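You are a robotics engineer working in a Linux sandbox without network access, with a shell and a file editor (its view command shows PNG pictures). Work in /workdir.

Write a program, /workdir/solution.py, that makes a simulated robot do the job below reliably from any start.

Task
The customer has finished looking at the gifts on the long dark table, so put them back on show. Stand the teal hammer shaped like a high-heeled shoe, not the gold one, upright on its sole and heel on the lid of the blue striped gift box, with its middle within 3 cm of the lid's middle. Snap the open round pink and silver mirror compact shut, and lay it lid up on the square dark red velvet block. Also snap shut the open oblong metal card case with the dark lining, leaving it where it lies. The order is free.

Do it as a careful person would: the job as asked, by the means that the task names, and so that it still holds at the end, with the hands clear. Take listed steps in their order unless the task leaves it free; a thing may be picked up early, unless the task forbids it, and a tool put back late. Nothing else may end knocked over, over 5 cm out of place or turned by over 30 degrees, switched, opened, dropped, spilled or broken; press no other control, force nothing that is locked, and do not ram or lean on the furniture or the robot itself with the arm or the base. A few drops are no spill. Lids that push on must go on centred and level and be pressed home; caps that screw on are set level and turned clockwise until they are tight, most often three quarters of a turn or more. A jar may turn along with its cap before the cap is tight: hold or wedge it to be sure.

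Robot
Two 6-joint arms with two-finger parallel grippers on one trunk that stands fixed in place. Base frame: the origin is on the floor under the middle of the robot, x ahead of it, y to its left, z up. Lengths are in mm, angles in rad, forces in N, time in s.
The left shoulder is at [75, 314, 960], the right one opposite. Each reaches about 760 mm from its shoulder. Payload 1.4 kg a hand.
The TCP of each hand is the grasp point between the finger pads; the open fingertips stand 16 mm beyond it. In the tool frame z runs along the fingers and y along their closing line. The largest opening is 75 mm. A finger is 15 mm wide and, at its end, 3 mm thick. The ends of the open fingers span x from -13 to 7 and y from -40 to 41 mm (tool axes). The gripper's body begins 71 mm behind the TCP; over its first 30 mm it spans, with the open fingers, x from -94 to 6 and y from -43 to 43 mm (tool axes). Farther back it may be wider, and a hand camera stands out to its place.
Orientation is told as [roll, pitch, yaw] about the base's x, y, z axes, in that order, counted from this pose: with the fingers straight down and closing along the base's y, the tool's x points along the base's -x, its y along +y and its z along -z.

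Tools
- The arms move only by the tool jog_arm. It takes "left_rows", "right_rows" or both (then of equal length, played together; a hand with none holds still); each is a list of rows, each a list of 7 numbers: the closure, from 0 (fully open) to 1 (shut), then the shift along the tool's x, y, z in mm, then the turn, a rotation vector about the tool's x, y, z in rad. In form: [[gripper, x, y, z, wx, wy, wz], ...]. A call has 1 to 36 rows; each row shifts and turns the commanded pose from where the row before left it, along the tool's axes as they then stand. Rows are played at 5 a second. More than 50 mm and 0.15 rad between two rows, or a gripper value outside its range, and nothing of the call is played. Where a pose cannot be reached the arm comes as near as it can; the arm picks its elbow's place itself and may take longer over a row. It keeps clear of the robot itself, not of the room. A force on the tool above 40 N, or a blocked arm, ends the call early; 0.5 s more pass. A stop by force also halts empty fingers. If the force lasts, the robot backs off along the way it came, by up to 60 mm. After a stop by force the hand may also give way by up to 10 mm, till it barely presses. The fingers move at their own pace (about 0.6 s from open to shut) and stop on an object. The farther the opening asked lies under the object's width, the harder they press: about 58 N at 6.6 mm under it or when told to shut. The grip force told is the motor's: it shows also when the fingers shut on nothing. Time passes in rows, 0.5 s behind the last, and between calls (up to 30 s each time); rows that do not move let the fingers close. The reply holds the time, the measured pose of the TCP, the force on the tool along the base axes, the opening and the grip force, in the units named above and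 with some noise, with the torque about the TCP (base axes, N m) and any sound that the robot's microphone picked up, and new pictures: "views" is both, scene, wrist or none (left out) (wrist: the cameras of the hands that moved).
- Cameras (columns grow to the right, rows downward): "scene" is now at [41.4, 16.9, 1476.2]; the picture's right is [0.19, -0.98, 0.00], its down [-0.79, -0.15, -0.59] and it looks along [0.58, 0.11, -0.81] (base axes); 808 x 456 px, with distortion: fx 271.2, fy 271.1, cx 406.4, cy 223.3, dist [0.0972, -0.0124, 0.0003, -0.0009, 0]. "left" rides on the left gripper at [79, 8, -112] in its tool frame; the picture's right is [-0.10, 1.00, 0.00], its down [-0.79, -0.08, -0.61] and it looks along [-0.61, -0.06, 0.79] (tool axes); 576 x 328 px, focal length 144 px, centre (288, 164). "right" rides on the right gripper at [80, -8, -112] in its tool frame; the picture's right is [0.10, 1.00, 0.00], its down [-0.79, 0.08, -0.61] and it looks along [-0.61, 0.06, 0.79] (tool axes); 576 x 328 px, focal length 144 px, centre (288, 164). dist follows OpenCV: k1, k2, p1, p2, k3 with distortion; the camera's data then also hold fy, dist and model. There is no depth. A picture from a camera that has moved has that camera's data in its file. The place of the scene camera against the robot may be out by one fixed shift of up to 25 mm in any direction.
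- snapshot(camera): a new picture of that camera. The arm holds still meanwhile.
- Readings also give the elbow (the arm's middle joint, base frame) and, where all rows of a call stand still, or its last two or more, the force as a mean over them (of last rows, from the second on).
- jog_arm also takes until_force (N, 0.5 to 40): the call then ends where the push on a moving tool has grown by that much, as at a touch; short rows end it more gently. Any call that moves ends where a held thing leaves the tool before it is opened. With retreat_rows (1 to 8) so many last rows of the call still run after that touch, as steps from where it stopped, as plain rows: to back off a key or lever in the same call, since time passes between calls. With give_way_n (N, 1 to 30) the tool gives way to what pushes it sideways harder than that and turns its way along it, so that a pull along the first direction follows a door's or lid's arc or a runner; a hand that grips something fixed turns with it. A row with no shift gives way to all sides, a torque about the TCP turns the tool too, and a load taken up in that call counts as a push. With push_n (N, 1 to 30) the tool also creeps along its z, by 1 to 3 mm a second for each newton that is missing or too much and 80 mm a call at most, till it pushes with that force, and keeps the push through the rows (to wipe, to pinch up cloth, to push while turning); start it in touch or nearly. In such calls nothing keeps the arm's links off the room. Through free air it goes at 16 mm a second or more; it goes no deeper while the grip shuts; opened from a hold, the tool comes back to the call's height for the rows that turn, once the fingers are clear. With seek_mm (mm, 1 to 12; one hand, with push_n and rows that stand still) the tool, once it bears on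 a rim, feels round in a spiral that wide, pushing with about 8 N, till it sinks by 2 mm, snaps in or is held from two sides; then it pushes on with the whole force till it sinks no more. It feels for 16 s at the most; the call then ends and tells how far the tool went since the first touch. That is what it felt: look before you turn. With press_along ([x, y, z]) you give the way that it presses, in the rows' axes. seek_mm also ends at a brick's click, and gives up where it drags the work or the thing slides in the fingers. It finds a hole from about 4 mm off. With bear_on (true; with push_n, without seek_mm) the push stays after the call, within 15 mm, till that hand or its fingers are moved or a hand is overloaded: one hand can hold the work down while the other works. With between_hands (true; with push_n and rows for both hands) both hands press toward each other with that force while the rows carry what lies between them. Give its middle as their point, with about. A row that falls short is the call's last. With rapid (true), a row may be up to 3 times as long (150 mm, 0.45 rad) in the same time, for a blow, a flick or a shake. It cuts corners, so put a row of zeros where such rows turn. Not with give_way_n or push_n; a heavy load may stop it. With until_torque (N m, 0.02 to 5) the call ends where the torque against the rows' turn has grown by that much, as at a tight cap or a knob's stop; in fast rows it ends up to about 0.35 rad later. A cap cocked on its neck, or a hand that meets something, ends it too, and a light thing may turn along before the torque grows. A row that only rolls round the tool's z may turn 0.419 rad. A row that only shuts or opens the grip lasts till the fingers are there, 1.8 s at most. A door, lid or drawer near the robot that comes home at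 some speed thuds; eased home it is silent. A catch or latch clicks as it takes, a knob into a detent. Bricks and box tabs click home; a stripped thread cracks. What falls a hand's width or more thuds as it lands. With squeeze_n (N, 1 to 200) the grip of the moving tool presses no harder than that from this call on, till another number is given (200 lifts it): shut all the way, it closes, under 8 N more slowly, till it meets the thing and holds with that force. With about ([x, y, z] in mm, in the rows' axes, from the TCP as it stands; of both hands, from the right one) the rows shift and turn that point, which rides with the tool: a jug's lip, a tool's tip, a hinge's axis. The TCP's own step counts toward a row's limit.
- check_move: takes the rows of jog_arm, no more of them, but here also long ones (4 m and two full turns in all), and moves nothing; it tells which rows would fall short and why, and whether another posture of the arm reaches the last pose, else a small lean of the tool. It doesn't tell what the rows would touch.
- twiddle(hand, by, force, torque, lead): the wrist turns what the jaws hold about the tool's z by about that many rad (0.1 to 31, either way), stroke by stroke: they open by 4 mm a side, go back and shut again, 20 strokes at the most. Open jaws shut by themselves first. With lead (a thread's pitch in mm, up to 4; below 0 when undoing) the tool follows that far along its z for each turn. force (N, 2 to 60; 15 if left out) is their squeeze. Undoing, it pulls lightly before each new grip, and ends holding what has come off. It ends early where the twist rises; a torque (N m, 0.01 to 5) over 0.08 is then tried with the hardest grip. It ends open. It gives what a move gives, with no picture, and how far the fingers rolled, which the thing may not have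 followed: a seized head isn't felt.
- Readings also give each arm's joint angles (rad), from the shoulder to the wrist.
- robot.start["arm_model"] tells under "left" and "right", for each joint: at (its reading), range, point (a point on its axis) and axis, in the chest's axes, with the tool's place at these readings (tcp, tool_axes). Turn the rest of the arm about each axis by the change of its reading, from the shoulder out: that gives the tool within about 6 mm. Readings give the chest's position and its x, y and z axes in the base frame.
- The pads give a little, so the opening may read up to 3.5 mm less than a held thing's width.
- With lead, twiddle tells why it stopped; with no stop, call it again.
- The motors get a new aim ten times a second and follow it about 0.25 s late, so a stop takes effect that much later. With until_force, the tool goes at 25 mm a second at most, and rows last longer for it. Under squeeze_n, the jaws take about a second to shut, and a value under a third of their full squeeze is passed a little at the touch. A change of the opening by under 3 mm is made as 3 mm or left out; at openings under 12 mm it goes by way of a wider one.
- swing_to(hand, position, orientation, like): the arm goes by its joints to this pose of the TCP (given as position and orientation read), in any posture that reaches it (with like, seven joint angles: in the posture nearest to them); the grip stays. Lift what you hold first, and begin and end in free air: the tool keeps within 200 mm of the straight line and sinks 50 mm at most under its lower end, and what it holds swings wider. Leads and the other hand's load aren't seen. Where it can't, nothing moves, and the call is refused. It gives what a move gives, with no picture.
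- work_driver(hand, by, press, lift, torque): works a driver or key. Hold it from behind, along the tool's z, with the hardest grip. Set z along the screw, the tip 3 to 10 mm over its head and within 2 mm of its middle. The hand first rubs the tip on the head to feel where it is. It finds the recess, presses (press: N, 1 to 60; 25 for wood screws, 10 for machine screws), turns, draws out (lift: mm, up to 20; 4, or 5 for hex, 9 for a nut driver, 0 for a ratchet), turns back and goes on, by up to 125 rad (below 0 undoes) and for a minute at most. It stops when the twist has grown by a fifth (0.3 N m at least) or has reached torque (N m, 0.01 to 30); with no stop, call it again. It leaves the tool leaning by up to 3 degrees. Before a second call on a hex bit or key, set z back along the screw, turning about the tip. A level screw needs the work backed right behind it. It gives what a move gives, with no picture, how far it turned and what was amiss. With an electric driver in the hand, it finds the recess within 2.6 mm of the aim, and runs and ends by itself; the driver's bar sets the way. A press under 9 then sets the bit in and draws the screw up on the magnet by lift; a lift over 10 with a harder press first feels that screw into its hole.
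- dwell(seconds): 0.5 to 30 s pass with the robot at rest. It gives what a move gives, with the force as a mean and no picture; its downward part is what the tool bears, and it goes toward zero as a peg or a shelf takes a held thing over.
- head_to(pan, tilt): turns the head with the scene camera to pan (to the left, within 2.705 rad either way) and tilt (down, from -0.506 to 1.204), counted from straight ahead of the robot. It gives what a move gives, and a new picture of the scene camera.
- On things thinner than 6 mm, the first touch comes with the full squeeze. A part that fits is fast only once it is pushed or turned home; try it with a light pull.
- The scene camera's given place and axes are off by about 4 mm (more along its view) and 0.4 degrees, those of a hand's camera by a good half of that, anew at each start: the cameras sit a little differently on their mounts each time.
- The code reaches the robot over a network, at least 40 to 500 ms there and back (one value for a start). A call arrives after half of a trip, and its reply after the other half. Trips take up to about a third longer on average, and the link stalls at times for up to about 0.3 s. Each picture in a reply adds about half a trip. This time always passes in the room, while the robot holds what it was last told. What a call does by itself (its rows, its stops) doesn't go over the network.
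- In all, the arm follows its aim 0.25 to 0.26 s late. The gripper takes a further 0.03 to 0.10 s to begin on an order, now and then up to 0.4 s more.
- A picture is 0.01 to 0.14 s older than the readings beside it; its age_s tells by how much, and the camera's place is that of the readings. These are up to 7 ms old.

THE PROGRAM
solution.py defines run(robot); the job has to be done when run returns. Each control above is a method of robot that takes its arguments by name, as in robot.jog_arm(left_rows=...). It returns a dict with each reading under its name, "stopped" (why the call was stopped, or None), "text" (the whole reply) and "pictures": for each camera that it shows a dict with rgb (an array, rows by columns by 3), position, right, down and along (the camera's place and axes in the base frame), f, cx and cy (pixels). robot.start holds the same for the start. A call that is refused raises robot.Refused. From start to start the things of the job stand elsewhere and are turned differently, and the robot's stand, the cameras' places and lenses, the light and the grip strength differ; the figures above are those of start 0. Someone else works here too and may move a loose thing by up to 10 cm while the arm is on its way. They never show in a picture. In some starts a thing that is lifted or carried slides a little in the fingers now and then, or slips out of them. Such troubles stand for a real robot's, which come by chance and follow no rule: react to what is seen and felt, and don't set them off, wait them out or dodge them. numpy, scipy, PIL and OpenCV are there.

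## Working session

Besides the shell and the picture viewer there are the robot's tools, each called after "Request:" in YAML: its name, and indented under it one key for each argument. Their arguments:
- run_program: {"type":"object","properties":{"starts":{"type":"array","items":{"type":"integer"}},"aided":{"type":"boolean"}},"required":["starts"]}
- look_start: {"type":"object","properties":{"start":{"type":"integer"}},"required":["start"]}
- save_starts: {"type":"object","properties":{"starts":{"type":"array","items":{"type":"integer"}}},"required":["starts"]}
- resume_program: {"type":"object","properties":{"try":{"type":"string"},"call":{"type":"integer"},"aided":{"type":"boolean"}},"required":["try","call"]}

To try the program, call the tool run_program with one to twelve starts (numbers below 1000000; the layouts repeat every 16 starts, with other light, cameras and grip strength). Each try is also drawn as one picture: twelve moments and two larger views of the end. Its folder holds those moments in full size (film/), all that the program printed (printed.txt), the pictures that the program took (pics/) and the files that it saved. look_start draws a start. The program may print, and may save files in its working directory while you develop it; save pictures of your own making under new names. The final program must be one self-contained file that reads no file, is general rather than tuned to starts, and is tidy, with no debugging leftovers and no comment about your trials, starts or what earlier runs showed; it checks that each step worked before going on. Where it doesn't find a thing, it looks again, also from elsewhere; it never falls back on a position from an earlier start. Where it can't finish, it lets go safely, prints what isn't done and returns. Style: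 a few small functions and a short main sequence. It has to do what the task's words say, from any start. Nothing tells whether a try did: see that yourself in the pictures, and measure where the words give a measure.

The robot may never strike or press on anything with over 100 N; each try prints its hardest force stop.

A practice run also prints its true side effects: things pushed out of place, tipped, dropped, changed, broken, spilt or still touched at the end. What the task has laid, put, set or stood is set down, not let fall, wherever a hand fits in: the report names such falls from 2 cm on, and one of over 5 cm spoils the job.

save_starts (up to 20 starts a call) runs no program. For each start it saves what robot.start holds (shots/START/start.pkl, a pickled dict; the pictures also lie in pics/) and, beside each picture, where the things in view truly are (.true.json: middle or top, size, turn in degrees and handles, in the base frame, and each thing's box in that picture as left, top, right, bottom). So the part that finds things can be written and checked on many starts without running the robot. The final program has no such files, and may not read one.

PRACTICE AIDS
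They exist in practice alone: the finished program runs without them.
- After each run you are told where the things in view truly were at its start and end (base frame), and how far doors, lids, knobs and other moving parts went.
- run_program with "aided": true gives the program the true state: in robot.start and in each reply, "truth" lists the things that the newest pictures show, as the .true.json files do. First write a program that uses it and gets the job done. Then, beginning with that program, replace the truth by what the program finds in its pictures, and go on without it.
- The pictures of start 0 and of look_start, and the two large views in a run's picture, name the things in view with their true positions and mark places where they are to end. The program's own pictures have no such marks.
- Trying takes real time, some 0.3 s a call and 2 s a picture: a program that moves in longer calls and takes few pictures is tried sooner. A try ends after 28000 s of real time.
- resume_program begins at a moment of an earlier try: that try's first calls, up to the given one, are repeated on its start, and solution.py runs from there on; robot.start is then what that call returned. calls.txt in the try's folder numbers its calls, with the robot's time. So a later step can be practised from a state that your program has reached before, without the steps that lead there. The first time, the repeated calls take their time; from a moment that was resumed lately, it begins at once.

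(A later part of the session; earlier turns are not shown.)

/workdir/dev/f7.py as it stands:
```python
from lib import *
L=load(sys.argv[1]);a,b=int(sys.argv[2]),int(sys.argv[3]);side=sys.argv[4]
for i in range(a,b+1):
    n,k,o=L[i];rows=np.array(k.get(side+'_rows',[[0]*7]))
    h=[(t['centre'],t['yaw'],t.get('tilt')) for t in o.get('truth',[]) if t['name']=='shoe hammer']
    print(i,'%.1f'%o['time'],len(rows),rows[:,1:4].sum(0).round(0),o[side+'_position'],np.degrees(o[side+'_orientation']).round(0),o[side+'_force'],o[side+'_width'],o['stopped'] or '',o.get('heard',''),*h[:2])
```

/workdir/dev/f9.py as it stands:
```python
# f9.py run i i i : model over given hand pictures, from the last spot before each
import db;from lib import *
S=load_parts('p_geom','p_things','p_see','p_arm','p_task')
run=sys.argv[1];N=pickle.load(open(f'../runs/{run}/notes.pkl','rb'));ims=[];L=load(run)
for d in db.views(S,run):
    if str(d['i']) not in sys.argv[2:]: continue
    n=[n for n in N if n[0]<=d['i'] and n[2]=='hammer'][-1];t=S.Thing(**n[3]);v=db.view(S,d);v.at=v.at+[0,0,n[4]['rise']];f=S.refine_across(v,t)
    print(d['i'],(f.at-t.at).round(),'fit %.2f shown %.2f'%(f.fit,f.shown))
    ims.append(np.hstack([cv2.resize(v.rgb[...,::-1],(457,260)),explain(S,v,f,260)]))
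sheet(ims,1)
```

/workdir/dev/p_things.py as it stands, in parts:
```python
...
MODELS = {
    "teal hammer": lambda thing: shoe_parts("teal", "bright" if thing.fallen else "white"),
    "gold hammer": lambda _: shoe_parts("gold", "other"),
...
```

Request:
run_program:
  starts: [400,401,402,404,405,406,408,409]
  aided: true

```text
start 400: the program ran to its end; ended at 556 s after 221 calls; force stops 0; side effects: none; picture: runs/035_start400/film.png
truly, at the start (base frame, mm): shoe hammer middle [522.0, 503.0, 798.0], turned 0.0 degrees; stock box lid middle [540.0, 202.0, 823.0], turned -90.0 degrees; pink mirror compact lid middle [453.0, -72.0, 793.0], turned to 100.1 degrees (shut 0.0, open 115.0); mirror compact middle [442.0, -105.0, 763.0], turned -19.0 degrees; velvet plinth middle [601.0, -16.0, 775.0], turned -152.0 degrees; teal card case lid middle [380.0, 245.0, 803.0], turned to 100.0 degrees (shut 0.0, open 115.0); shoe hammer middle [505.0, 572.0, 798.0], turned 0.0 degrees; card case middle [380.0, 202.0, 765.0], turned -90.0 degrees; order pad middle [420.0, 726.0, 766.0], turned -86.0 degrees; velvet corner middle [589.0, -58.0, 791.0], turned to 14.0 degrees (shut 0.0, open 26.0); stock box middle [540.0, 202.0, 794.0], turned -90.0 degrees
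truly, at the end (base frame, mm): shoe hammer middle [550.0, 206.0, 871.0], turned 115.0 degrees; stock box lid middle [540.0, 202.0, 823.0], turned -90.0 degrees; pink mirror compact lid middle [453.0, -72.0, 793.0], turned to 100.1 degrees (shut 0.0, open 115.0); mirror compact middle [442.0, -105.0, 763.0], turned -19.0 degrees; velvet plinth middle [601.0, -16.0, 775.0], turned -152.0 degrees; teal card case lid middle [380.0, 245.0, 803.0], turned to 100.0 degrees (shut 0.0, open 115.0); shoe hammer middle [505.0, 572.0, 798.0], turned 0.0 degrees; order pad middle [420.0, 726.0, 766.0], turned -86.0 degrees; stock box lid middle [500.0, -526.0, 815.0], turned -89.0 degrees; stock box middle [500.0, -526.0, 790.0], turned -89.0 degrees
truly, parts that move: pink mirror compact lid turns from 0 (shut) to 115 (open) degrees: 100.1 at the start, 100.1 to 100.1 on the way, 100.1 at the end; teal card case lid turns from 0 (shut) to 115 (open) degrees: 100 at the start, 100 to 100 on the way, 100 at the end; velvet corner turns from 0 (shut) to 26 (open) degrees: 14 at the start, 14 to 14 on the way, 14 at the end; brass tack slides from 0 (shut) to 9 (open) mm: 0 at the start, 0 to 0 on the way, 0 at the end

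start 401: the program ran to its end; ended at 430 s after 141 calls; force stops 0; side effects: none; picture: runs/035_start401/film.png
truly, at the start (base frame, mm): shoe hammer middle [414.0, 474.0, 798.0], turned 0.0 degrees; stock box lid middle [540.0, 183.0, 823.0], turned -90.0 degrees; pink mirror compact lid middle [438.0, -18.0, 793.0], turned to 100.1 degrees (shut 0.0, open 115.0); mirror compact middle [429.0, -52.0, 763.0], turned -14.0 degrees; velvet plinth middle [541.0, -115.0, 775.0], turned -160.0 degrees; teal card case lid middle [380.0, 226.0, 803.0], turned to 100.0 degrees (shut 0.0, open 115.0); card case middle [380.0, 183.0, 765.0], turned -90.0 degrees; velvet corner middle [523.0, -155.0, 791.0], turned to 14.0 degrees (shut 0.0, open 26.0); stock box middle [540.0, 183.0, 794.0], turned -90.0 degrees
truly, at the end (base frame, mm): shoe hammer middle [554.0, 188.0, 871.0], turned 111.0 degrees; stock box lid middle [540.0, 183.0, 823.0], turned -90.0 degrees; pink mirror compact lid middle [438.0, -18.0, 793.0], turned to 100.1 degrees (shut 0.0, open 115.0); mirror compact middle [429.0, -52.0, 763.0], turned -14.0 degrees; velvet plinth middle [541.0, -115.0, 775.0], turned -160.0 degrees; teal card case lid middle [380.0, 226.0, 803.0], turned to 100.0 degrees (shut 0.0, open 115.0); order pad middle [420.0, 726.0, 766.0], turned -86.0 degrees; shoe hammer middle [505.0, 553.0, 798.0], turned 0.0 degrees; stock box lid middle [500.0, -526.0, 815.0], turned -89.0 degrees; stock box middle [500.0, -526.0, 790.0], turned -89.0 degrees
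truly, parts that move: pink mirror compact lid turns from 0 (shut) to 115 (open) degrees: 100.1 at the start, 100.1 to 100.1 on the way, 100.1 at the end; teal card case lid turns from 0 (shut) to 115 (open) degrees: 100 at the start, 100 to 100 on the way, 100 at the end; velvet corner turns from 0 (shut) to 26 (open) degrees: 14 at the start, 14 to 14 on the way, 14 at the end

start 402: the program ran to its end; ended at 1831 s after 398 calls; force stops 0; side effects: hammer shelf tipped; picture: runs/035_start402/film.png
truly, at the start (base frame, mm): shoe hammer middle [572.0, 263.0, 798.0], turned 0.0 degrees; stock box lid middle [612.0, 80.0, 823.0], turned -90.0 degrees; pink mirror compact lid middle [396.0, -294.0, 793.0], turned to 100.1 degrees (shut 0.0, open 115.0); mirror compact middle [426.0, -276.0, 763.0], turned 120.0 degrees; velvet plinth middle [593.0, -186.0, 775.0], turned 154.0 degrees; teal card case lid middle [452.0, 123.0, 803.0], turned to 100.0 degrees (shut 0.0, open 115.0); shoe hammer middle [577.0, 450.0, 798.0], turned 0.0 degrees; velvet corner middle [552.0, -200.0, 791.0], turned to 14.0 degrees (shut 0.0, open 26.0); card case middle [452.0, 80.0, 765.0], turned -90.0 degrees; order pad middle [420.0, 726.0, 766.0], turned -86.0 degrees
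truly, at the end (base frame, mm): shoe hammer middle [456.0, 46.0, 788.0], turned -143.0 degrees; stock box lid middle [620.0, 79.0, 823.0], turned -94.0 degrees; pink mirror compact lid middle [396.0, -294.0, 793.0], turned to 100.1 degrees (shut 0.0, open 115.0); mirror compact middle [426.0, -276.0, 763.0], turned 120.0 degrees; velvet plinth middle [593.0, -186.0, 775.0], turned 154.0 degrees; teal card case lid middle [409.0, 119.0, 803.0], turned to 99.9 degrees (shut 0.0, open 115.0); order pad middle [420.0, 726.0, 766.0], turned -86.0 degrees; stock box lid middle [500.0, -526.0, 815.0], turned -89.0 degrees; stock box middle [500.0, -526.0, 790.0], turned -89.0 degrees
truly, parts that move: pink mirror compact lid turns from 0 (shut) to 115 (open) degrees: 100.1 at the start, 100.1 to 100.1 on the way, 100.1 at the end; teal card case lid turns from 0 (shut) to 115 (open) degrees: 100 at the start, 99.9 to 100 on the way, 99.9 at the end; velvet corner turns from 0 (shut) to 26 (open) degrees: 14 at the start, 14 to 14 on the way, 14 at the end; brass tack slides from 0 (shut) to 9 (open) mm: 0 at the start, 0 to 0 on the way, 0 at the end

start 404: the program ran to its end; ended at 859 s after 230 calls; force stops 0; side effects: hammer shelf tipped; picture: runs/035_start404/film.png
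truly, at the start (base frame, mm): shoe hammer middle [688.0, 261.0, 798.0], turned 0.0 degrees; stock box lid middle [660.0, 80.0, 823.0], turned -90.0 degrees; pink mirror compact lid middle [431.0, -142.0, 793.0], turned to 100.1 degrees (shut 0.0, open 115.0); mirror compact middle [421.0, -109.0, 763.0], turned -163.0 degrees; velvet plinth middle [639.0, -123.0, 775.0], turned 58.0 degrees; teal card case lid middle [500.0, 123.0, 803.0], turned to 100.0 degrees (shut 0.0, open 115.0); shoe hammer middle [625.0, 450.0, 798.0], turned 0.0 degrees; card case middle [500.0, 80.0, 765.0], turned -90.0 degrees; velvet corner middle [629.0, -81.0, 791.0], turned to 14.0 degrees (shut 0.0, open 26.0); order pad middle [470.0, 726.0, 766.0], turned -86.0 degrees
truly, at the end (base frame, mm): shoe hammer middle [580.0, 191.0, 782.0], turned 70.0 degrees; stock box lid middle [682.0, 88.0, 823.0], turned -98.0 degrees; pink mirror compact lid middle [431.0, -142.0, 793.0], turned to 100.1 degrees (shut 0.0, open 115.0); mirror compact middle [421.0, -109.0, 763.0], turned -163.0 degrees; velvet plinth middle [639.0, -123.0, 775.0], turned 58.0 degrees; teal card case lid middle [452.0, 118.0, 802.0], turned to 104.5 degrees (shut 0.0, open 115.0); order pad middle [470.0, 726.0, 766.0], turned -86.0 degrees; stock box lid middle [550.0, -526.0, 815.0], turned -89.0 degrees
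truly, parts that move: pink mirror compact lid turns from 0 (shut) to 115 (open) degrees: 100.1 at the start, 100.1 to 100.1 on the way, 100.1 at the end; teal card case lid turns from 0 (shut) to 115 (open) degrees: 100 at the start, 99.5 to 104.5 on the way, 104.5 at the end; velvet corner turns from 0 (shut) to 26 (open) degrees: 14 at the start, 14 to 14 on the way, 14 at the end; brass tack slides from 0 (shut) to 9 (open) mm: 0 at the start, 0 to 0 on the way, 0 at the end

start 405: the program ran to its end; ended at 809 s after 263 calls; force stops 0; side effects: none; picture: runs/035_start405/film.png
truly, at the start (base frame, mm): shoe hammer middle [586.0, 410.0, 798.0], turned 0.0 degrees; stock box lid middle [640.0, 162.0, 823.0], turned -90.0 degrees; pink mirror compact lid middle [490.0, -167.0, 793.0], turned to 100.1 degrees (shut 0.0, open 115.0); mirror compact middle [485.0, -201.0, 763.0], turned -9.0 degrees; velvet plinth middle [670.0, -131.0, 775.0], turned 95.0 degrees; teal card case lid middle [480.0, 205.0, 803.0], turned to 100.0 degrees (shut 0.0, open 115.0); shoe hammer middle [605.0, 532.0, 798.0], turned 0.0 degrees; card case middle [480.0, 162.0, 765.0], turned -90.0 degrees; order pad middle [520.0, 726.0, 766.0], turned -86.0 degrees; velvet corner middle [636.0, -103.0, 791.0], turned to 14.0 degrees (shut 0.0, open 26.0)
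truly, at the end (base frame, mm): shoe hammer middle [642.0, 169.0, 871.0], turned 109.0 degrees; stock box lid middle [640.0, 162.0, 823.0], turned -90.0 degrees; pink mirror compact lid middle [490.0, -167.0, 793.0], turned to 100.1 degrees (shut 0.0, open 115.0); mirror compact middle [485.0, -201.0, 763.0], turned -9.0 degrees; velvet plinth middle [670.0, -131.0, 775.0], turned 95.0 degrees; teal card case lid middle [480.0, 205.0, 803.0], turned to 100.0 degrees (shut 0.0, open 115.0)
truly, parts that move: pink mirror compact lid turns from 0 (shut) to 115 (open) degrees: 100.1 at the start, 100.1 to 100.1 on the way, 100.1 at the end; teal card case lid turns from 0 (shut) to 115 (open) degrees: 100 at the start, 100 to 100 on the way, 100 at the end; velvet corner turns from 0 (shut) to 26 (open) degrees: 14 at the start, 14 to 14 on the way, 14 at the end; brass tack slides from 0 (shut) to 9 (open) mm: 0 at the start, 0 to 0 on the way, 0 at the end

start 406: the program ran to its end; ended at 1903 s after 642 calls; force stops 0; side effects: hammer shelf tipped; picture: runs/035_start406/film.png
truly, at the start (base frame, mm): shoe hammer middle [457.0, 230.0, 798.0], turned 0.0 degrees; stock box lid middle [627.0, 80.0, 823.0], turned -90.0 degrees; pink mirror compact lid middle [552.0, -77.0, 793.0], turned to 100.1 degrees (shut 0.0, open 115.0); mirror compact middle [527.0, -101.0, 763.0], turned -46.0 degrees; velvet plinth middle [648.0, -266.0, 775.0], turned -18.0 degrees; teal card case lid middle [467.0, 123.0, 803.0], turned to 100.0 degrees (shut 0.0, open 115.0); shoe hammer middle [592.0, 450.0, 798.0], turned 0.0 degrees; card case middle [467.0, 80.0, 765.0], turned -90.0 degrees; order pad middle [470.0, 726.0, 766.0], turned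 -86.0 degrees; stock box middle [627.0, 80.0, 794.0], turned -90.0 degrees; velvet corner middle [687.0, -247.0, 791.0], turned to 14.0 degrees (shut 0.0, open 26.0)
truly, at the end (base frame, mm): shoe hammer middle [501.0, 285.0, 782.0], turned -18.0 degrees; stock box lid middle [627.0, 80.0, 823.0], turned -90.0 degrees; pink mirror compact lid middle [552.0, -77.0, 793.0], turned to 100.1 degrees (shut 0.0, open 115.0); mirror compact middle [527.0, -101.0, 763.0], turned -46.0 degrees; velvet plinth middle [648.0, -266.0, 775.0], turned -18.0 degrees; teal card case lid middle [467.0, 123.0, 803.0], turned to 100.0 degrees (shut 0.0, open 115.0); order pad middle [470.0, 726.0, 766.0], turned -86.0 degrees; stock box lid middle [550.0, -526.0, 815.0], turned -89.0 degrees
truly, parts that move: pink mirror compact lid turns from 0 (shut) to 115 (open) degrees: 100.1 at the start, 100.1 to 100.1 on the way, 100.1 at the end; teal card case lid turns from 0 (shut) to 115 (open) degrees: 100 at the start, 100 to 100 on the way, 100 at the end; velvet corner turns from 0 (shut) to 26 (open) degrees: 14 at the start, 14 to 14 on the way, 14 at the end; brass tack slides from 0 (shut) to 9 (open) mm: 0 at the start, 0 to 0 on the way, 0 at the end

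start 408: the program ran to its end; ended at 748 s after 179 calls; force stops 0; side effects: none; picture: runs/035_start408/film.png
truly, at the start (base frame, mm): shoe hammer middle [435.0, 381.0, 798.0], turned 0.0 degrees; stock box lid middle [540.0, 220.0, 823.0], turned -90.0 degrees; pink mirror compact lid middle [443.0, -171.0, 793.0], turned to 100.1 degrees (shut 0.0, open 115.0); mirror compact middle [436.0, -137.0, 763.0], turned -168.0 degrees; velvet plinth middle [409.0, 28.0, 775.0], turned -63.0 degrees; teal card case lid middle [380.0, 263.0, 803.0], turned to 100.0 degrees (shut 0.0, open 115.0); velvet corner middle [450.0, 14.0, 791.0], turned to 14.0 degrees (shut 0.0, open 26.0); shoe hammer middle [505.0, 590.0, 798.0], turned 0.0 degrees; card case middle [380.0, 220.0, 765.0], turned -90.0 degrees; order pad middle [420.0, 776.0, 766.0], turned -86.0 degrees
truly, at the end (base frame, mm): shoe hammer middle [553.0, 219.0, 871.0], turned 52.0 degrees; stock box lid middle [540.0, 220.0, 823.0], turned -90.0 degrees; pink mirror compact lid middle [443.0, -171.0, 793.0], turned to 100.1 degrees (shut 0.0, open 115.0); mirror compact middle [436.0, -137.0, 763.0], turned -168.0 degrees; velvet plinth middle [409.0, 28.0, 775.0], turned -63.0 degrees; teal card case lid middle [380.0, 263.0, 803.0], turned to 100.0 degrees (shut 0.0, open 115.0); shoe hammer middle [505.0, 590.0, 798.0], turned 0.0 degrees; order pad middle [420.0, 776.0, 766.0], turned -86.0 degrees; stock box lid middle [500.0, -476.0, 815.0], turned -89.0 degrees; stock box middle [500.0, -476.0, 790.0], turned -89.0 degrees
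truly, parts that move: pink mirror compact lid turns from 0 (shut) to 115 (open) degrees: 100.1 at the start, 100.1 to 100.1 on the way, 100.1 at the end; teal card case lid turns from 0 (shut) to 115 (open) degrees: 100 at the start, 100 to 100 on the way, 100 at the end; velvet corner turns from 0 (shut) to 26 (open) degrees: 14 at the start, 14 to 14 on the way, 14 at the end; brass tack slides from 0 (shut) to 9 (open) mm: 0 at the start, 0 to 0 on the way, 0 at the end

start 409: the program ran to its end; ended at 630 s after 239 calls; force stops 0; side effects: none; picture: runs/035_start409/film.png
truly, at the start (base frame, mm): shoe hammer middle [497.0, 245.0, 798.0], turned 0.0 degrees; stock box lid middle [590.0, 47.0, 823.0], turned -90.0 degrees; pink mirror compact lid middle [433.0, -102.0, 793.0], turned to 100.1 degrees (shut 0.0, open 115.0); mirror compact middle [419.0, -134.0, 763.0], turned -24.0 degrees; velvet plinth middle [569.0, -179.0, 775.0], turned 51.0 degrees; teal card case lid middle [430.0, 90.0, 803.0], turned to 100.0 degrees (shut 0.0, open 115.0); shoe hammer middle [555.0, 417.0, 798.0], turned 0.0 degrees; card case middle [430.0, 47.0, 765.0], turned -90.0 degrees; velvet corner middle [565.0, -136.0, 791.0], turned to 14.0 degrees (shut 0.0, open 26.0); stock box middle [590.0, 47.0, 794.0], turned -90.0 degrees; order pad middle [470.0, 776.0, 766.0], turned -86.0 degrees; stock box lid middle [550.0, -476.0, 815.0], turned -89.0 degrees
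truly, at the end (base frame, mm): shoe hammer middle [610.0, 44.0, 871.0], turned 72.0 degrees; stock box lid middle [590.0, 47.0, 823.0], turned -90.0 degrees; pink mirror compact lid middle [433.0, -102.0, 793.0], turned to 100.1 degrees (shut 0.0, open 115.0); mirror compact middle [419.0, -134.0, 763.0], turned -24.0 degrees; velvet plinth middle [569.0, -179.0, 775.0], turned 51.0 degrees; teal card case lid middle [430.0, 90.0, 803.0], turned to 100.0 degrees (shut 0.0, open 115.0)
truly, parts that move: pink mirror compact lid turns from 0 (shut) to 115 (open) degrees: 100.1 at the start, 100.1 to 100.1 on the way, 100.1 at the end; teal card case lid turns from 0 (shut) to 115 (open) degrees: 100 at the start, 100 to 100 on the way, 100 at the end; velvet corner turns from 0 (shut) to 26 (open) degrees: 14 at the start, 14 to 14 on the way, 14 at the end; brass tack slides from 0 (shut) to 9 (open) mm: 0 at the start, 0 to 0 on the way, 0 at the end
```

```bash
cd /workdir/runs && for s in 402 404 406; do echo "== $s"; grep -v "survey\|check\|Setback" 035_start$s/trace.txt | sed -n '/tipped/,$p' | sed 's/teal hammer //;s/lid 0 //;s/spot hammer/H/' | cut -c1-110 | head -48; done
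```

```text
== 402
35 tipped -1
41 spot box blue box (615 84 760) yaw -91 fit 0.81 shown 0.99 rise 7.1
44 H (534 309 760) yaw 46 fit 0.75 shown 1.00 rise 7.9
44 plan [502. 276. 814.] h46 t36 [585. 114. 887.] h-46 t36
59 picked 29.2
68 tipped 1
73 spot box blue box (615 84 760) yaw -91 fit 0.81 shown 0.99 rise 6.7
76 H (518 330 760) yaw -37 fit 0.71 shown 1.00 rise 8.5
76 plan [482. 357. 814.] h-37 t48 [592. 118. 887.] h-56 t48
90 picked 30.0
98 tipped -1
104 spot box blue box (615 84 760) yaw -91 fit 0.82 shown 0.99 rise 7.0
107 H (517 329 760) yaw 42 fit 0.64 shown 0.90 rise 5.3
110 H (516 327 760) yaw 43 fit 0.61 shown 1.00 rise 1.9
113 H (517 326 760) yaw 42 fit 0.61 shown 1.00 rise 2.7
113 plan [498. 312. 774.] h-3 t47 [606. 102. 873.] h-141 t-30
129 touch 3.0 [ 6.7 -0.2  3.4] w 43.7
131 picked 6.6
134 plan [500. 314. 794.] h-3 t47
142 spot box blue box (622 82 760) yaw -91 fit 0.25 shown 0.24 rise 8.1
142 TROUBLE the box isn't where it was
155 touch 1.2 [2.5 0.2 1.4] w 6.6
169 spot box blue box (617 86 760) yaw -90 fit 0.75 shown 0.98 rise 5.0
173 H (519 329 760) yaw 41 fit 0.66 shown 1.00 rise 2.8
173 plan [500. 316. 774.] h-4 t47 [608. 103. 873.] h-140 t-30
189 touch 3.0 [3.7 0.2 3.4] w 44.1
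191 picked 6.6
195 plan [499. 317. 794.] h-4 t47
202 spot box blue box (623 83 760) yaw -90 fit 0.27 shown 0.25 rise 8.6
202 TROUBLE the box isn't where it was
215 touch 2.3 [1.8 0.4 2.2] w 6.6
229 spot box blue box (615 80 760) yaw -92 fit 0.83 shown 0.99 rise 10.1
232 H (520 332 760) yaw 39 fit 0.62 shown 0.97 rise 1.7
232 plan [501. 320. 774.] h-6 t47 [606.  98. 873.] h-142 t-30
248 touch 2.5 [5.  0.1 2.8] w 43.7
250 picked 6.6
253 plan [501. 321. 795.] h-6 t47
260 spot box blue box (622 83 760) yaw -90 fit 0.30 shown 0.27 rise 8.1
267 touch -0.7 [ 3.3 -2.  -0.3] w 6.6
278 H (707 240 760) yaw 145 fit 0.11 shown 0.62 rise 8.1
281 H (671 27 833) yaw 115 fit 0.25 shown 1.00 rise 8.1
284 H (525 103 760) yaw -80 fit 0.00 shown 0.00 rise 8.1
287 H (509 98 760) yaw -87 fit 0.00 shown 0.00 rise 8.1
287 TROUBLE the hammer can't be made out
296 H (461 52 760) yaw -139 fit 0.55 shown 0.72 rise -0.8
296 TROUBLE it is out of reach
299 H (677 164 833) yaw -105 fit 0.58 shown 0.63 rise -17.2
302 H (706 194 760) yaw -114 fit 0.28 shown 1.00 rise -17.2
== 404
34 tipped -1
40 spot box blue box (662 71 760) yaw -91 fit 0.77 shown 0.96 rise -5.7
43 H (523 308 760) yaw 28 fit 0.67 shown 1.00 rise 1.6
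46 H (523 309 760) yaw 28 fit 0.66 shown 1.00 rise -0.2
46 plan [502. 300. 774.] h-17 t47 [653.  88. 873.] h-141 t-30
62 touch 3.2 [ 0.9 -0.2  4.5] w 43.7
64 picked 5.9
67 plan [517. 296. 796.] h-17 t47
76 spot box blue box (654 77 760) yaw -90 fit 0.31 shown 0.31 rise -11.4
83 touch -4.0 [ 1.6  0.  -3.3] w 5.9
92 H (578 183 760) yaw 70 fit 0.29 shown 0.38 rise -11.4
95 H (578 182 760) yaw 69 fit 0.31 shown 0.40 rise -11.4
98 H (582 183 760) yaw 70 fit 0.69 shown 0.84 rise -2.3
98 TROUBLE it is out of reach
101 H (580 181 760) yaw 68 fit 0.62 shown 0.72 rise -6.2
101 plan [571. 161. 777.] h24 t27
101 plan [575. 163. 779.] h-156 t-27 [646.  90. 868.] h31 t40
106 TROUBLE the hammer isn't where it was
111 H (586 185 760) yaw 69 fit 0.61 shown 0.78 rise -0.7
111 TROUBLE it is out of reach
114 H (586 185 760) yaw 69 fit 0.61 shown 0.78 rise -1.5
114 plan [577. 165. 777.] h24 t27
114 plan [581. 167. 779.] h-156 t-27 [646.  90. 868.] h31 t40
119 TROUBLE the hammer isn't where it was
126 H (582 183 760) yaw 69 fit 0.73 shown 0.84 rise -2.1
126 TROUBLE it is out of reach
129 H (581 181 760) yaw 69 fit 0.70 shown 0.78 rise -2.9
129 plan [572. 161. 776.] h24 t32
129 plan [577. 163. 779.] h-156 t-27 [649.  91. 868.] h21 t40
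134 TROUBLE the hammer isn't where it was
144 H (579 181 760) yaw 69 fit 0.63 shown 0.73 rise -5.9
144 TROUBLE it is out of reach
147 H (580 181 760) yaw 69 fit 0.61 shown 0.72 rise -5.9
147 plan [571. 161. 776.] h24 t32
147 plan [576. 163. 779.] h-156 t-27 [647.  90. 868.] h26 t40
152 TROUBLE the hammer isn't where it was
158 H (580 183 760) yaw 69 fit 0.63 shown 0.73 rise -5.9
158 TROUBLE it is out of reach
161 H (581 184 760) yaw 70 fit 0.62 shown 0.74 rise -5.9
161 plan [572. 164. 776.] h25 t32
161 plan [577. 166. 779.] h-155 t-27 [646.  90. 868.] h31 t40
166 TROUBLE the hammer isn't where it was
172 H (586 185 760) yaw 69 fit 0.58 shown 0.76 rise -5.1
172 TROUBLE it is out of reach
175 H (586 186 760) yaw 69 fit 0.60 shown 0.76 rise -2.8
175 plan [577. 165. 775.] h24 t42
175 plan [582. 167. 779.] h-156 t-27 [650.  91. 868.] h16 t40
180 TROUBLE the hammer isn't where it was
== 406
48 tipped -1
54 spot box blue box (630 74 760) yaw -90 fit 0.69 shown 0.98 rise -5.3
57 H (524 333 760) yaw 51 fit 0.67 shown 1.00 rise -1.6
61 H (523 333 760) yaw 51 fit 0.64 shown 1.00 rise -2.5
64 H (524 332 760) yaw 51 fit 0.65 shown 1.00 rise -0.6
64 plan [508. 316. 774.] h6 t47 [621.  92. 873.] h-140 t-30
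79 touch 1.8 [1.8 0.3 2.6] w 43.9
81 picked 6.1
85 plan [510. 316. 796.] h6 t47
93 spot box blue box (626 71 760) yaw -90 fit 0.24 shown 0.25 rise -5.9
93 TROUBLE the box isn't where it was
106 touch 0.5 [ 3.3 -0.5  1.2] w 6.1
120 spot box blue box (630 74 760) yaw -90 fit 0.73 shown 0.97 rise -4.8
123 H (527 332 760) yaw 49 fit 0.68 shown 1.00 rise 0.9
123 plan [510. 317. 774.] h5 t47 [621.  91. 873.] h-140 t-30
139 touch 1.2 [ 2.3 -0.8  2.3] w 43.9
141 picked 6.1
144 plan [512. 314. 795.] h5 t47
151 spot box blue box (625 72 760) yaw -90 fit 0.27 shown 0.26 rise -6.0
151 TROUBLE the box isn't where it was
164 touch 1.4 [ 3.6 -0.9  2.2] w 6.1
178 spot box blue box (631 72 760) yaw -92 fit 0.80 shown 0.97 rise -2.2
181 H (531 330 760) yaw 49 fit 0.66 shown 0.98 rise 0.8
181 plan [514. 314. 774.] h4 t47 [622.  90. 873.] h-142 t-30
197 touch 1.5 [ 2.9 -0.8  2.6] w 43.9
199 picked 6.1
202 plan [516. 313. 795.] h4 t47
209 spot box blue box (626 71 760) yaw -90 fit 0.28 shown 0.26 rise -6.1
209 TROUBLE the box isn't where it was
223 touch 1.3 [ 2.7 -0.9  1.8] w 6.1
237 spot box blue box (629 74 760) yaw -91 fit 0.80 shown 0.96 rise -3.6
240 H (531 330 760) yaw 49 fit 0.63 shown 1.00 rise -0.8
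240 plan [515. 315. 774.] h4 t47 [621.  92. 873.] h-141 t-30
254 touch 2.2 [ 2.9 -0.7  3. ] w 43.9
256 picked 6.1
260 plan [531. 310. 795.] h4 t47
269 spot box blue box (626 72 760) yaw -90 fit 0.27 shown 0.25 rise -6.0
269 TROUBLE the box isn't where it was
281 touch 1.7 [ 3.8 -0.6  2.2] w 6.1
295 spot box blue box (630 73 760) yaw -92 fit 0.84 shown 0.96 rise -2.9
298 H (534 327 760) yaw 49 fit 0.64 shown 0.98 rise -1.2
298 plan [518. 311. 774.] h4 t47 [620.  90. 873.] h-136 t-30
314 touch 1.2 [ 3.9 -0.   2.3] w 43.6
316 picked 6.1
320 plan [506. 310. 794.] h4 t47
322 MISS left [ 8.3 -0.9  3.9]
327 spot box blue box (625 72 760) yaw -90 fit 0.28 shown 0.27 rise -6.0
327 TROUBLE the box isn't where it was
```

```bash
cd /workdir/dev && sed -i "s/    h=\[(t\['centre'\],t\['yaw'\],t.get('tilt')) for t in o.get('truth',\[\]) if t\['name'\]=='shoe hammer'\]/    h=[(np.int32(t['centre']).tolist(),t['yaw'],t.get('tilt')) for t in o.get('truth',[]) if (t['name']=='shoe hammer' and not(t['centre'][2]==798 and t['centre'][1]>400 and t['yaw']==0)) or (t['name']=='stock box lid' and t['size'][0]==168)]/" f7.py && python3 f7.py 035_start404 73 90 left | cut -c1-190; python3 f7.py 035_start402 259 276 left | cut -c1-190;  python3 f9.py 035_start404 76 106 119
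```

```text
73 243.7 13 [-68.  26.   2.] [639.7, 88.4, 942.3] [  58.   29. -104.] [-4.9, 2.7, -1.7] 5.9   ([658, 74, 934], -51.0, 1) ([660, 80, 823], -90.0, 0)
74 245.1 3 [-10. -13.   3.] [639.7, 85.1, 933.0] [  59.   29. -103.] [-1.7, 0.8, 0.4] 5.9   ([658, 71, 925], -51.0, 1) ([660, 80, 823], -90.0, 0)
75 246.3 2 [-2. -6. -1.] [636.0, 86.3, 928.4] [  58.   29. -103.] [0.4, 0.5, -2.0] 5.9   ([655, 73, 920], -51.0, 1) ([660, 80, 823], -90.0, 0)
76 247.3 1 [0. 0. 0.] [636.2, 86.6, 927.2] [  58.   29. -103.] [-5.3, 3.2, -0.3] 5.9   ([655, 73, 920], -51.0, 1) ([660, 80, 823], -90.0, 0)
77 253.0 7 [ -6. -24.  22.] [640.5, 92.7, 891.6] [  57.   29. -102.] [-5.5, 2.0, -0.8] 5.9   ([659, 76, 883], -50.0, 1) ([660, 80, 823], -90.0, 0)
78 254.2 2 [-0. -2.  5.] [644.3, 94.6, 886.9] [  57.   29. -102.] [-4.5, 2.0, -0.8] 5.9   ([663, 78, 879], -49.0, 0) ([660, 80, 823], -90.0, 0)
79 255.4 2 [-2. -3.  2.] [646.5, 94.2, 886.3] [  58.   29. -101.] [-2.8, 2.0, -0.6] 5.9   ([665, 78, 878], -49.0, 1) ([660, 80, 823], -90.0, 0)
80 256.7 2 [-2. -4.  1.] [646.4, 94.1, 884.6] [  59.   29. -101.] [-2.0, 0.1, -1.0] 5.9   ([665, 78, 877], -49.0, 1) ([660, 80, 823], -90.0, 0)
81 257.9 2 [-2. -3.  2.] [645.7, 93.9, 879.1] [  58.   29. -101.] [-5.5, 2.8, 2.0] 5.9   ([664, 78, 872], -49.0, 1) ([660, 80, 823], -90.0, 0)
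82 259.1 2 [-2. -4.  1.] [647.5, 94.5, 880.2] [  59.   29. -101.] [0.5, -1.1, -0.2] 5.9   ([666, 78, 873], -49.0, 1) ([660, 80, 823], -90.0, 0)
83 260.3 2 [ 3.  4. -5.] [646.4, 94.8, 880.9] [  59.   29. -101.] [5.5, -3.3, -2.6] 5.9   ([665, 78, 873], -49.0, 2) ([660, 80, 823], -90.0, 0)
84 261.8 2 [0. 0. 0.] [646.6, 95.7, 884.6] [  60.   29. -100.] [2.1, -1.6, -3.0] 12.1   ([666, 78, 871], -50.0, 0) ([660, 80, 823], -90.0, 0)
85 263.2 2 [0. 0. 0.] [647.7, 95.5, 886.7] [  61.   29. -100.] [3.3, -2.8, -2.6] 32.9   ([667, 78, 871], -50.0, 0) ([660, 80, 823], -90.0, 0)
86 266.2 11 [  1.   2. -45.] [610.8, 93.9, 912.4] [  61.   29. -100.] [4.0, -2.1, -1.7] 32.9   ([667, 78, 871], -50.0, 0) ([660, 80, 823], -90.0, 0)
87 268.4 7 [ 25.  39. -54.] [583.7, 90.3, 980.7] [ 62.  29. -99.] [3.7, -2.3, -1.0] 32.9   ([580, 157, 821], 63.0, 87) ([681, 88, 823], -97.0, 0)
88 270.0 2 [0. 0. 0.] [583.2, 90.5, 980.8] [ 62.  29. -99.] [4.6, -2.3, -1.5] 75.0   ([580, 191, 782], 70.0, 86) ([682, 88, 823], -98.0, 0)
89 278.3 36 [26. -2. 20.] [595.1, 118.4, 979.0] [ 37. -35. -61.] [-2.9, 0.0, -1.9] 75.0   ([580, 191, 782], 70.0, 86) ([682, 88, 823], -98.0, 0)
90 282.7 18 [ 8. -6. -9.] [582.4, 118.3, 979.4] [  1. -43. -19.] [-3.2, -0.1, -0.1] 75.0   ([580, 191, 782], 70.0, 86) ([682, 88, 823], -98.0, 0)
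259 716.1 2 [-0. -4.  0.] [589.9, 94.9, 909.3] [  52.   30. -105.] [-2.1, 2.2, -1.4] 6.6   ([597, 70, 916], -51.0, 2) ([612, 80, 823], -90.0, 0)
260 717.0 1 [0. 0. 0.] [589.9, 94.9, 909.2] [  52.   30. -105.] [-1.9, 1.8, -0.8] 6.6   ([597, 70, 916], -51.0, 2) ([612, 80, 823], -90.0, 0)
261 722.0 8 [ -7. -13.  38.] [611.3, 101.1, 874.8] [  51.   31. -104.] [-4.7, 2.7, -0.5] 6.6   ([618, 75, 881], -49.0, 3) ([612, 80, 823], -90.0, 0)
262 723.0 2 [-2. -2.  4.] [612.5, 101.0, 870.1] [  51.   31. -104.] [-4.5, 1.9, -0.5] 6.6   ([619, 75, 876], -49.0, 3) ([612, 80, 823], -90.0, 0)
263 724.0 2 [-2. -2.  3.] [614.5, 100.0, 867.6] [  52.   30. -103.] [-5.2, 1.9, -1.6] 6.6   ([621, 74, 874], -49.0, 2) ([612, 80, 823], -90.0, 0)
264 725.0 2 [-2. -3.  2.] [615.0, 99.8, 865.9] [  52.   30. -103.] [-0.7, -0.4, -1.6] 6.6   ([622, 73, 873], -49.0, 2) ([612, 80, 823], -90.0, 0)
265 726.1 2 [-2. -3.  1.] [616.1, 98.9, 865.1] [  52.   30. -103.] [-5.1, 1.9, -0.6] 6.6   ([623, 73, 872], -49.0, 2) ([612, 80, 823], -90.0, 0)
266 727.1 2 [-2. -3.  2.] [617.2, 98.3, 864.0] [  53.   30. -103.] [-4.1, 2.4, 1.2] 6.6   ([624, 72, 872], -49.0, 1) ([612, 80, 823], -90.0, 0)
267 728.1 2 [ 5.  3. -6.] [617.0, 98.4, 864.4] [  53.   30. -103.] [3.0, -3.6, -3.0] 6.6   ([624, 72, 872], -49.0, 1) ([612, 80, 823], -90.0, 0)
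268 729.3 2 [0. 0. 0.] [617.1, 98.7, 865.9] [  53.   30. -103.] [3.7, -3.1, -3.4] 12.5   ([623, 72, 871], -49.0, 0) ([612, 80, 823], -90.0, 0)
269 730.5 2 [0. 0. 0.] [617.3, 99.5, 867.3] [  53.   30. -103.] [2.5, -2.7, -3.1] 33.5   ([622, 73, 871], -50.0, 0) ([612, 80, 823], -90.0, 0)
270 733.1 10 [  1.  -3. -45.] [581.6, 97.9, 894.7] [  55.   31. -102.] [3.1, -2.3, -2.4] 33.5   ([621, 74, 871], -51.0, 0) ([612, 80, 823], -90.0, 0)
271 735.1 7 [ 26.  33. -57.] [552.9, 94.7, 960.0] [  55.   30. -102.] [5.0, -2.9, -1.7] 33.5   ([455, 45, 787], -143.0, 84) ([620, 79, 823], -94.0, 0)
272 736.5 2 [0. 0. 0.] [552.4, 94.8, 960.1] [  55.   30. -102.] [3.8, -2.0, -1.1] 74.9   ([456, 46, 788], -143.0, 86) ([620, 79, 823], -94.0, 0)
273 737.8 2 [ 6.  8. -6.] [550.4, 96.5, 967.9] [  54.   31. -102.] [-0.2, 0.7, -1.9] 74.9   ([456, 46, 788], -143.0, 86) ([620, 79, 823], -94.0, 0)
274 745.6 36 [61. 25. 25.] [586.0, 149.6, 986.2] [ 12. -35. -56.] [-1.1, 0.3, 0.4] 74.9   ([456, 46, 788], -143.0, 86) ([620, 79, 823], -94.0, 0)
275 747.6 7 [ 8. -2. -5.] [578.2, 154.9, 984.7] [ -2. -37. -41.] [2.1, 0.2, 1.3] 74.9   ([456, 46, 788], -143.0, 86) ([620, 79, 823], -94.0, 0)
276 749.0 4 [20.  2. 26.] [578.2, 154.9, 955.7] [ -3. -36. -40.] [-0.3, 0.0, 0.7] 74.9   ([456, 46, 788], -143.0, 86) ([620, 79, 823], -94.0, 0)
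76 [-5.  6.  5.] fit 0.00 shown 0.00
106 [1. 1. 2.] fit 0.49 shown 0.89
119 [ 0. -3. -2.] fit 0.55 shown 0.91
```

View /workdir/v/a.png

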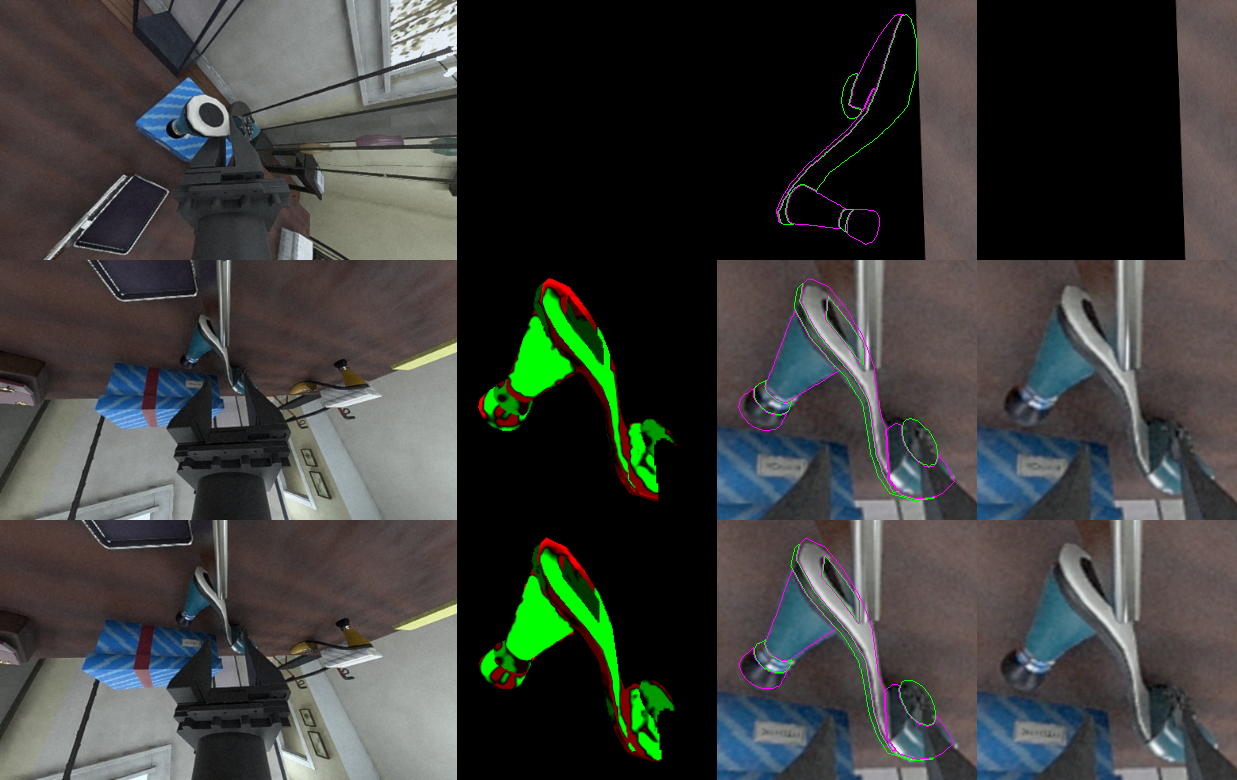

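```bash
cd /workdir/dev && python3 f9.py 035_start402 281 296 299 302; grep -v "survey\|check\|Setback" ../runs/035_start402/trace.txt | sed -n '/^296/,$p' | sed 's/teal hammer //;s/lid 0 //;s/spot hammer/H/' | cut -c1-110 | head -20;  for s in 400 401 405 408 409; do echo "== $s"; grep -v "survey\|check\|Setback\|spot box.*fit 0.[78]" ../runs/035_start$s/trace.txt | tac | sed '/tipped/q' | tac | sed 's/teal hammer //;s/lid 0 //;s/spot hammer/H/' | cut -c1-110 | head -34; done
```

```text
281 [2. 2. 3.] fit 0.26 shown 1.00
296 [0. 0. 0.] fit 0.59 shown 1.00
299 [ 4.  9. 21.] fit 0.58 shown 0.63
302 [ 0. -1.  1.] fit 0.29 shown 1.00
296 H (461 52 760) yaw -139 fit 0.55 shown 0.72 rise -0.8
296 TROUBLE it is out of reach
299 H (677 164 833) yaw -105 fit 0.58 shown 0.63 rise -17.2
302 H (706 194 760) yaw -114 fit 0.28 shown 1.00 rise -17.2
306 H (705 42 760) yaw -156 fit 0.09 shown 1.00 rise -17.2
309 H (707 239 760) yaw 75 fit 0.22 shown 1.00 rise -17.2
309 TROUBLE the hammer can't be made out
317 H (672 -2 833) yaw 90 fit 0.58 shown 0.62 rise -17.5
320 H (680 42 833) yaw -180 fit 0.06 shown 1.00 rise -17.5
323 H (539 124 760) yaw -117 fit 0.00 shown 0.00 rise -17.5
326 H (688 130 833) yaw 105 fit 0.33 shown 1.00 rise -17.5
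326 TROUBLE the hammer can't be made out
334 H (630 66 833) yaw 105 fit 0.70 shown 0.66 rise -17.5
337 H (704 -81 760) yaw -148 fit 0.23 shown 1.00 rise -17.5
340 H (704 -85 760) yaw -149 fit 0.24 shown 1.00 rise -17.5
343 H (665 115 833) yaw -120 fit 0.35 shown 1.00 rise -17.5
343 TROUBLE the hammer can't be made out
351 H (653 45 833) yaw -138 fit 0.61 shown 0.66 rise -18.4
354 H (666 145 833) yaw 120 fit 0.28 shown 1.00 rise -18.4
357 H (706 226 760) yaw 132 fit 0.15 shown 0.95 rise -18.4
== 400
38 tipped 1
47 H (412 411 760) yaw -71 fit 0.65 shown 1.00 rise 4.3
50 H (411 410 760) yaw -71 fit 0.63 shown 0.99 rise 4.3
53 H (411 409 760) yaw -71 fit 0.64 shown 1.00 rise 4.3
53 TROUBLE it is out of reach
56 H (412 408 760) yaw -71 fit 0.63 shown 1.00 rise 4.3
56 plan [457. 358. 777.] h108 t-6
56 plan [408. 426. 779.] h153 t-27 [546. 185. 868.] h19 t40
73 touch 2.4 [-0.3 -4.5  3.2] w 43.5
75 picked 21.5
90 touch 0.6 [0.7 0.  1.2] w 21.2
98 H (423 430 760) yaw -97 fit 0.68 shown 0.94 rise 5.1
98 TROUBLE it is out of reach
101 H (422 430 760) yaw -97 fit 0.63 shown 1.00 rise 6.0
101 plan [442. 366. 777.] h83 t-6
101 plan [427. 448. 779.] h128 t-27 [546. 185. 868.] h19 t40
117 touch 4.9 [ 2.  -0.6  6. ] w 44.1
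119 picked 21.2
123   ! stopped in row 6 (left hand): the held thing left the tool; the commanded pose is now the measured one
123 TROUBLE it slipped out of the fingers
128 H (449 433 760) yaw -118 fit 0.67 shown 0.98 rise 5.6
128 TROUBLE it is out of reach
131 H (449 430 760) yaw -118 fit 0.64 shown 1.00 rise 4.7
131 plan [445. 363. 777.] h62 t-7
131 plan [460. 445. 779.] h107 t-27 [546. 185. 868.] h19 t40
147 touch 3.1 [ 0.8 -1.   5.8] w 43.8
149 picked 21.2
165 touch 1.2 [ 1.3 -0.4  2.1] w 21.2
174 H (420 411 760) yaw -98 fit 0.66 shown 0.95 rise 4.0
174 plan [425. 429. 779.] h127 t-27 [546. 185. 868.] h19 t40
189 touch 9.6 [ 3.3 -0.5 11.1] w 44.1
191 picked 7.8
194 plan [439. 395. 800.] h127 t-27
209 touch -4.2 [ 1.6  0.6 -3.7] w 6.4
== 401
35 tipped 1
44 H (412 385 760) yaw -73 fit 0.66 shown 1.00 rise 3.7
47 H (411 385 760) yaw -73 fit 0.67 shown 0.99 rise 3.7
50 H (411 384 760) yaw -73 fit 0.66 shown 1.00 rise 3.7
50 TROUBLE it is out of reach
53 H (411 384 760) yaw -73 fit 0.66 shown 0.99 rise 2.8
53 plan [455. 333. 777.] h106 t-7
53 plan [408. 403. 779.] h152 t-27 [540. 170. 868.] h-20 t40
70 touch 0.2 [-0.6 -3.4  0.5] w 44.2
72 picked 21.4
87 touch 2.6 [1.3 0.3 3. ] w 21.4
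96 H (425 405 760) yaw -97 fit 0.66 shown 0.95 rise 3.0
96 plan [430. 423. 779.] h128 t-27 [550. 170. 868.] h20 t40
111 touch 9.2 [ 5.2 -0.5 10.1] w 44.2
113 picked 7.9
116 plan [428. 400. 800.] h128 t-27
130 touch -2.0 [ 1.3  0.6 -1.5] w 7.9
138 H (562 188 833) yaw 112 fit 0.65 shown 0.98 rise 5.0
== 405
35 tipped 1
43 H (576 331 760) yaw -46 fit 0.65 shown 1.00 rise 7.2
46 H (577 330 760) yaw -46 fit 0.60 shown 1.00 rise 2.4
49 H (577 331 760) yaw -46 fit 0.62 shown 1.00 rise 4.0
49 TROUBLE it is out of reach
53 H (578 332 760) yaw -46 fit 0.62 shown 1.00 rise 4.0
53 plan [562. 347. 777.] h-1 t27
53 plan [567. 347. 779.] h179 t-27 [633. 156. 868.] h-30 t40
70 touch 0.7 [ 0.  -0.1  0.9] w 44.2
72 picked 6.1
88 touch 1.1 [2.5 0.8 0.9] w 6.1
96 H (536 417 760) yaw 31 fit 0.68 shown 1.00 rise 4.1
96 plan [519. 409. 778.] h-104 t-32 [632. 156. 869.] h-35 t38
112 touch 9.2 [4.3 3.  9.5] w 43.8
114 picked 8.3
117 plan [526. 388. 800.] h-104 t-32
125 spot box blue box (640 193 760) yaw -94 fit 0.32 shown 0.60 rise -4.9
125 TROUBLE the box isn't where it was
136 touch 1.4 [1.6 0.8 1.6] w 8.3
152 H (536 422 760) yaw 37 fit 0.71 shown 1.00 rise 3.3
152 plan [519. 413. 779.] h-99 t-27 [635. 156. 868.] h-29 t40
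168 touch 6.0 [3.2 0.9 6. ] w 44.2
170 picked 8.0
173 plan [531. 391. 799.] h-99 t-27
182 spot box blue box (643 193 760) yaw -96 fit 0.28 shown 0.58 rise -3.4
182 TROUBLE the box isn't where it was
194 touch 0.5 [1.  0.3 0.7] w 7.7
209 spot box blue box (637 170 760) yaw -98 fit 0.65 shown 1.00 rise 6.8
213 H (538 426 760) yaw 42 fit 0.65 shown 1.00 rise -1.4
213 plan [522. 416. 779.] h-93 t-27 [640. 156. 868.] h11 t40
229 touch 3.3 [0.8 0.7 3.3] w 43.8
231 picked 7.7
235 plan [548. 406. 800.] h-93 t-27
251 touch 1.4 [1.8 0.3 1.9] w 7.7
== 408
35 tipped 1
44 H (474 401 760) yaw -57 fit 0.66 shown 1.00 rise 0.2
47 H (474 399 760) yaw -57 fit 0.66 shown 0.98 rise 3.2
51 H (475 399 760) yaw -57 fit 0.67 shown 0.97 rise 3.4
51 TROUBLE it is out of reach
54 H (475 400 760) yaw -57 fit 0.67 shown 0.98 rise 4.3
54 plan [462. 417. 777.] h-12 t27
54 plan [467. 417. 779.] h168 t-27 [541. 201. 868.] h-31 t40
71 touch 1.7 [ 1.1 -0.   2.9] w 44.0
73 picked 5.9
89 touch -2.6 [ 0.5 -0.5 -2.2] w 5.9
97 H (396 405 760) yaw -90 fit 0.64 shown 0.99 rise 2.3
97 plan [398. 424. 779.] h135 t-27 [541. 201. 868.] h-31 t40
113 touch 4.1 [ 4.2 -0.5  5.6] w 44.0
115 picked 7.9
118 plan [401. 405. 800.] h135 t-27
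133 touch 1.2 [ 1.1 -1.   2.3] w 7.9
142 H (681 208 760) yaw 131 fit 0.32 shown 1.00 rise -13.0
145 H (602 202 760) yaw 62 fit 0.49 shown 1.00 rise -13.0
148 H (666 248 760) yaw -174 fit 0.52 shown 1.00 rise -13.0
152 H (658 248 760) yaw -154 fit 0.51 shown 1.00 rise -13.0
152 TROUBLE it is out of reach
157 H (674 196 760) yaw 167 fit 0.48 shown 1.00 rise -13.0
160 H (607 206 760) yaw 62 fit 0.47 shown 1.00 rise -13.0
163 H (673 303 760) yaw -149 fit 0.54 shown 1.00 rise -13.0
166 H (689 325 760) yaw -120 fit 0.38 shown 1.00 rise -13.0
166 TROUBLE the hammer can't be made out
176 H (558 206 833) yaw 53 fit 0.58 shown 0.99 rise 1.1
== 409
56 tipped 1
65 H (521 225 760) yaw -49 fit 0.68 shown 1.00 rise 4.2
68 H (516 220 760) yaw -49 fit 0.67 shown 1.00 rise 0.1
71 H (516 221 760) yaw -49 fit 0.66 shown 1.00 rise -0.7
71 TROUBLE it is out of reach
74 H (516 222 760) yaw -49 fit 0.65 shown 1.00 rise -1.1
74 plan [502. 238. 777.] h-4 t27
74 plan [506. 238. 779.] h176 t-27 [591.  36. 868.] h-10 t40
88 touch -0.7 [ 2.9 -0.1 -0.4] w 44.1
90 picked 6.1
107 touch 3.2 [ 1.3 -0.6  3.6] w 5.9
115 H (515 300 760) yaw 19 fit 0.67 shown 1.00 rise 0.3
115 plan [496. 296. 778.] h-116 t-32 [590.  36. 869.] h-15 t38
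131 touch 7.3 [2.  2.1 7.9] w 43.5
133 picked 8.4
136 plan [510. 294. 799.] h-116 t-32
137   ! stopped in row 4 (left hand): the held thing left the tool; the commanded pose is now the measured one
137 TROUBLE it slipped out of the fingers
145 H (543 286 760) yaw 4 fit 0.65 shown 1.00 rise 3.6
145 TROUBLE it is out of reach
148 H (542 282 760) yaw 3 fit 0.61 shown 1.00 rise 1.6
148 plan [520. 281. 777.] h48 t27
148 plan [523. 284. 779.] h-132 t-27 [591.  36. 868.] h-10 t40
162 touch 0.2 [2.6 0.1 0.6] w 43.7
164 picked 6.1
180 touch 0.1 [1.6 0.  0.5] w 6.1
188 H (504 285 760) yaw 11 fit 0.67 shown 1.00 rise 1.5
188 plan [485. 283. 778.] h-125 t-32 [590.  36. 869.] h-15 t38
205 touch 8.3 [4.3 2.8 9.1] w 44.1
207 picked 8.2
210 plan [497. 295. 800.] h-125 t-32
226 touch 2.7 [ 2.8 -1.   3.2] w 7.8
235 H (613 46 833) yaw 74 fit 0.53 shown 1.00 rise 6.1
```

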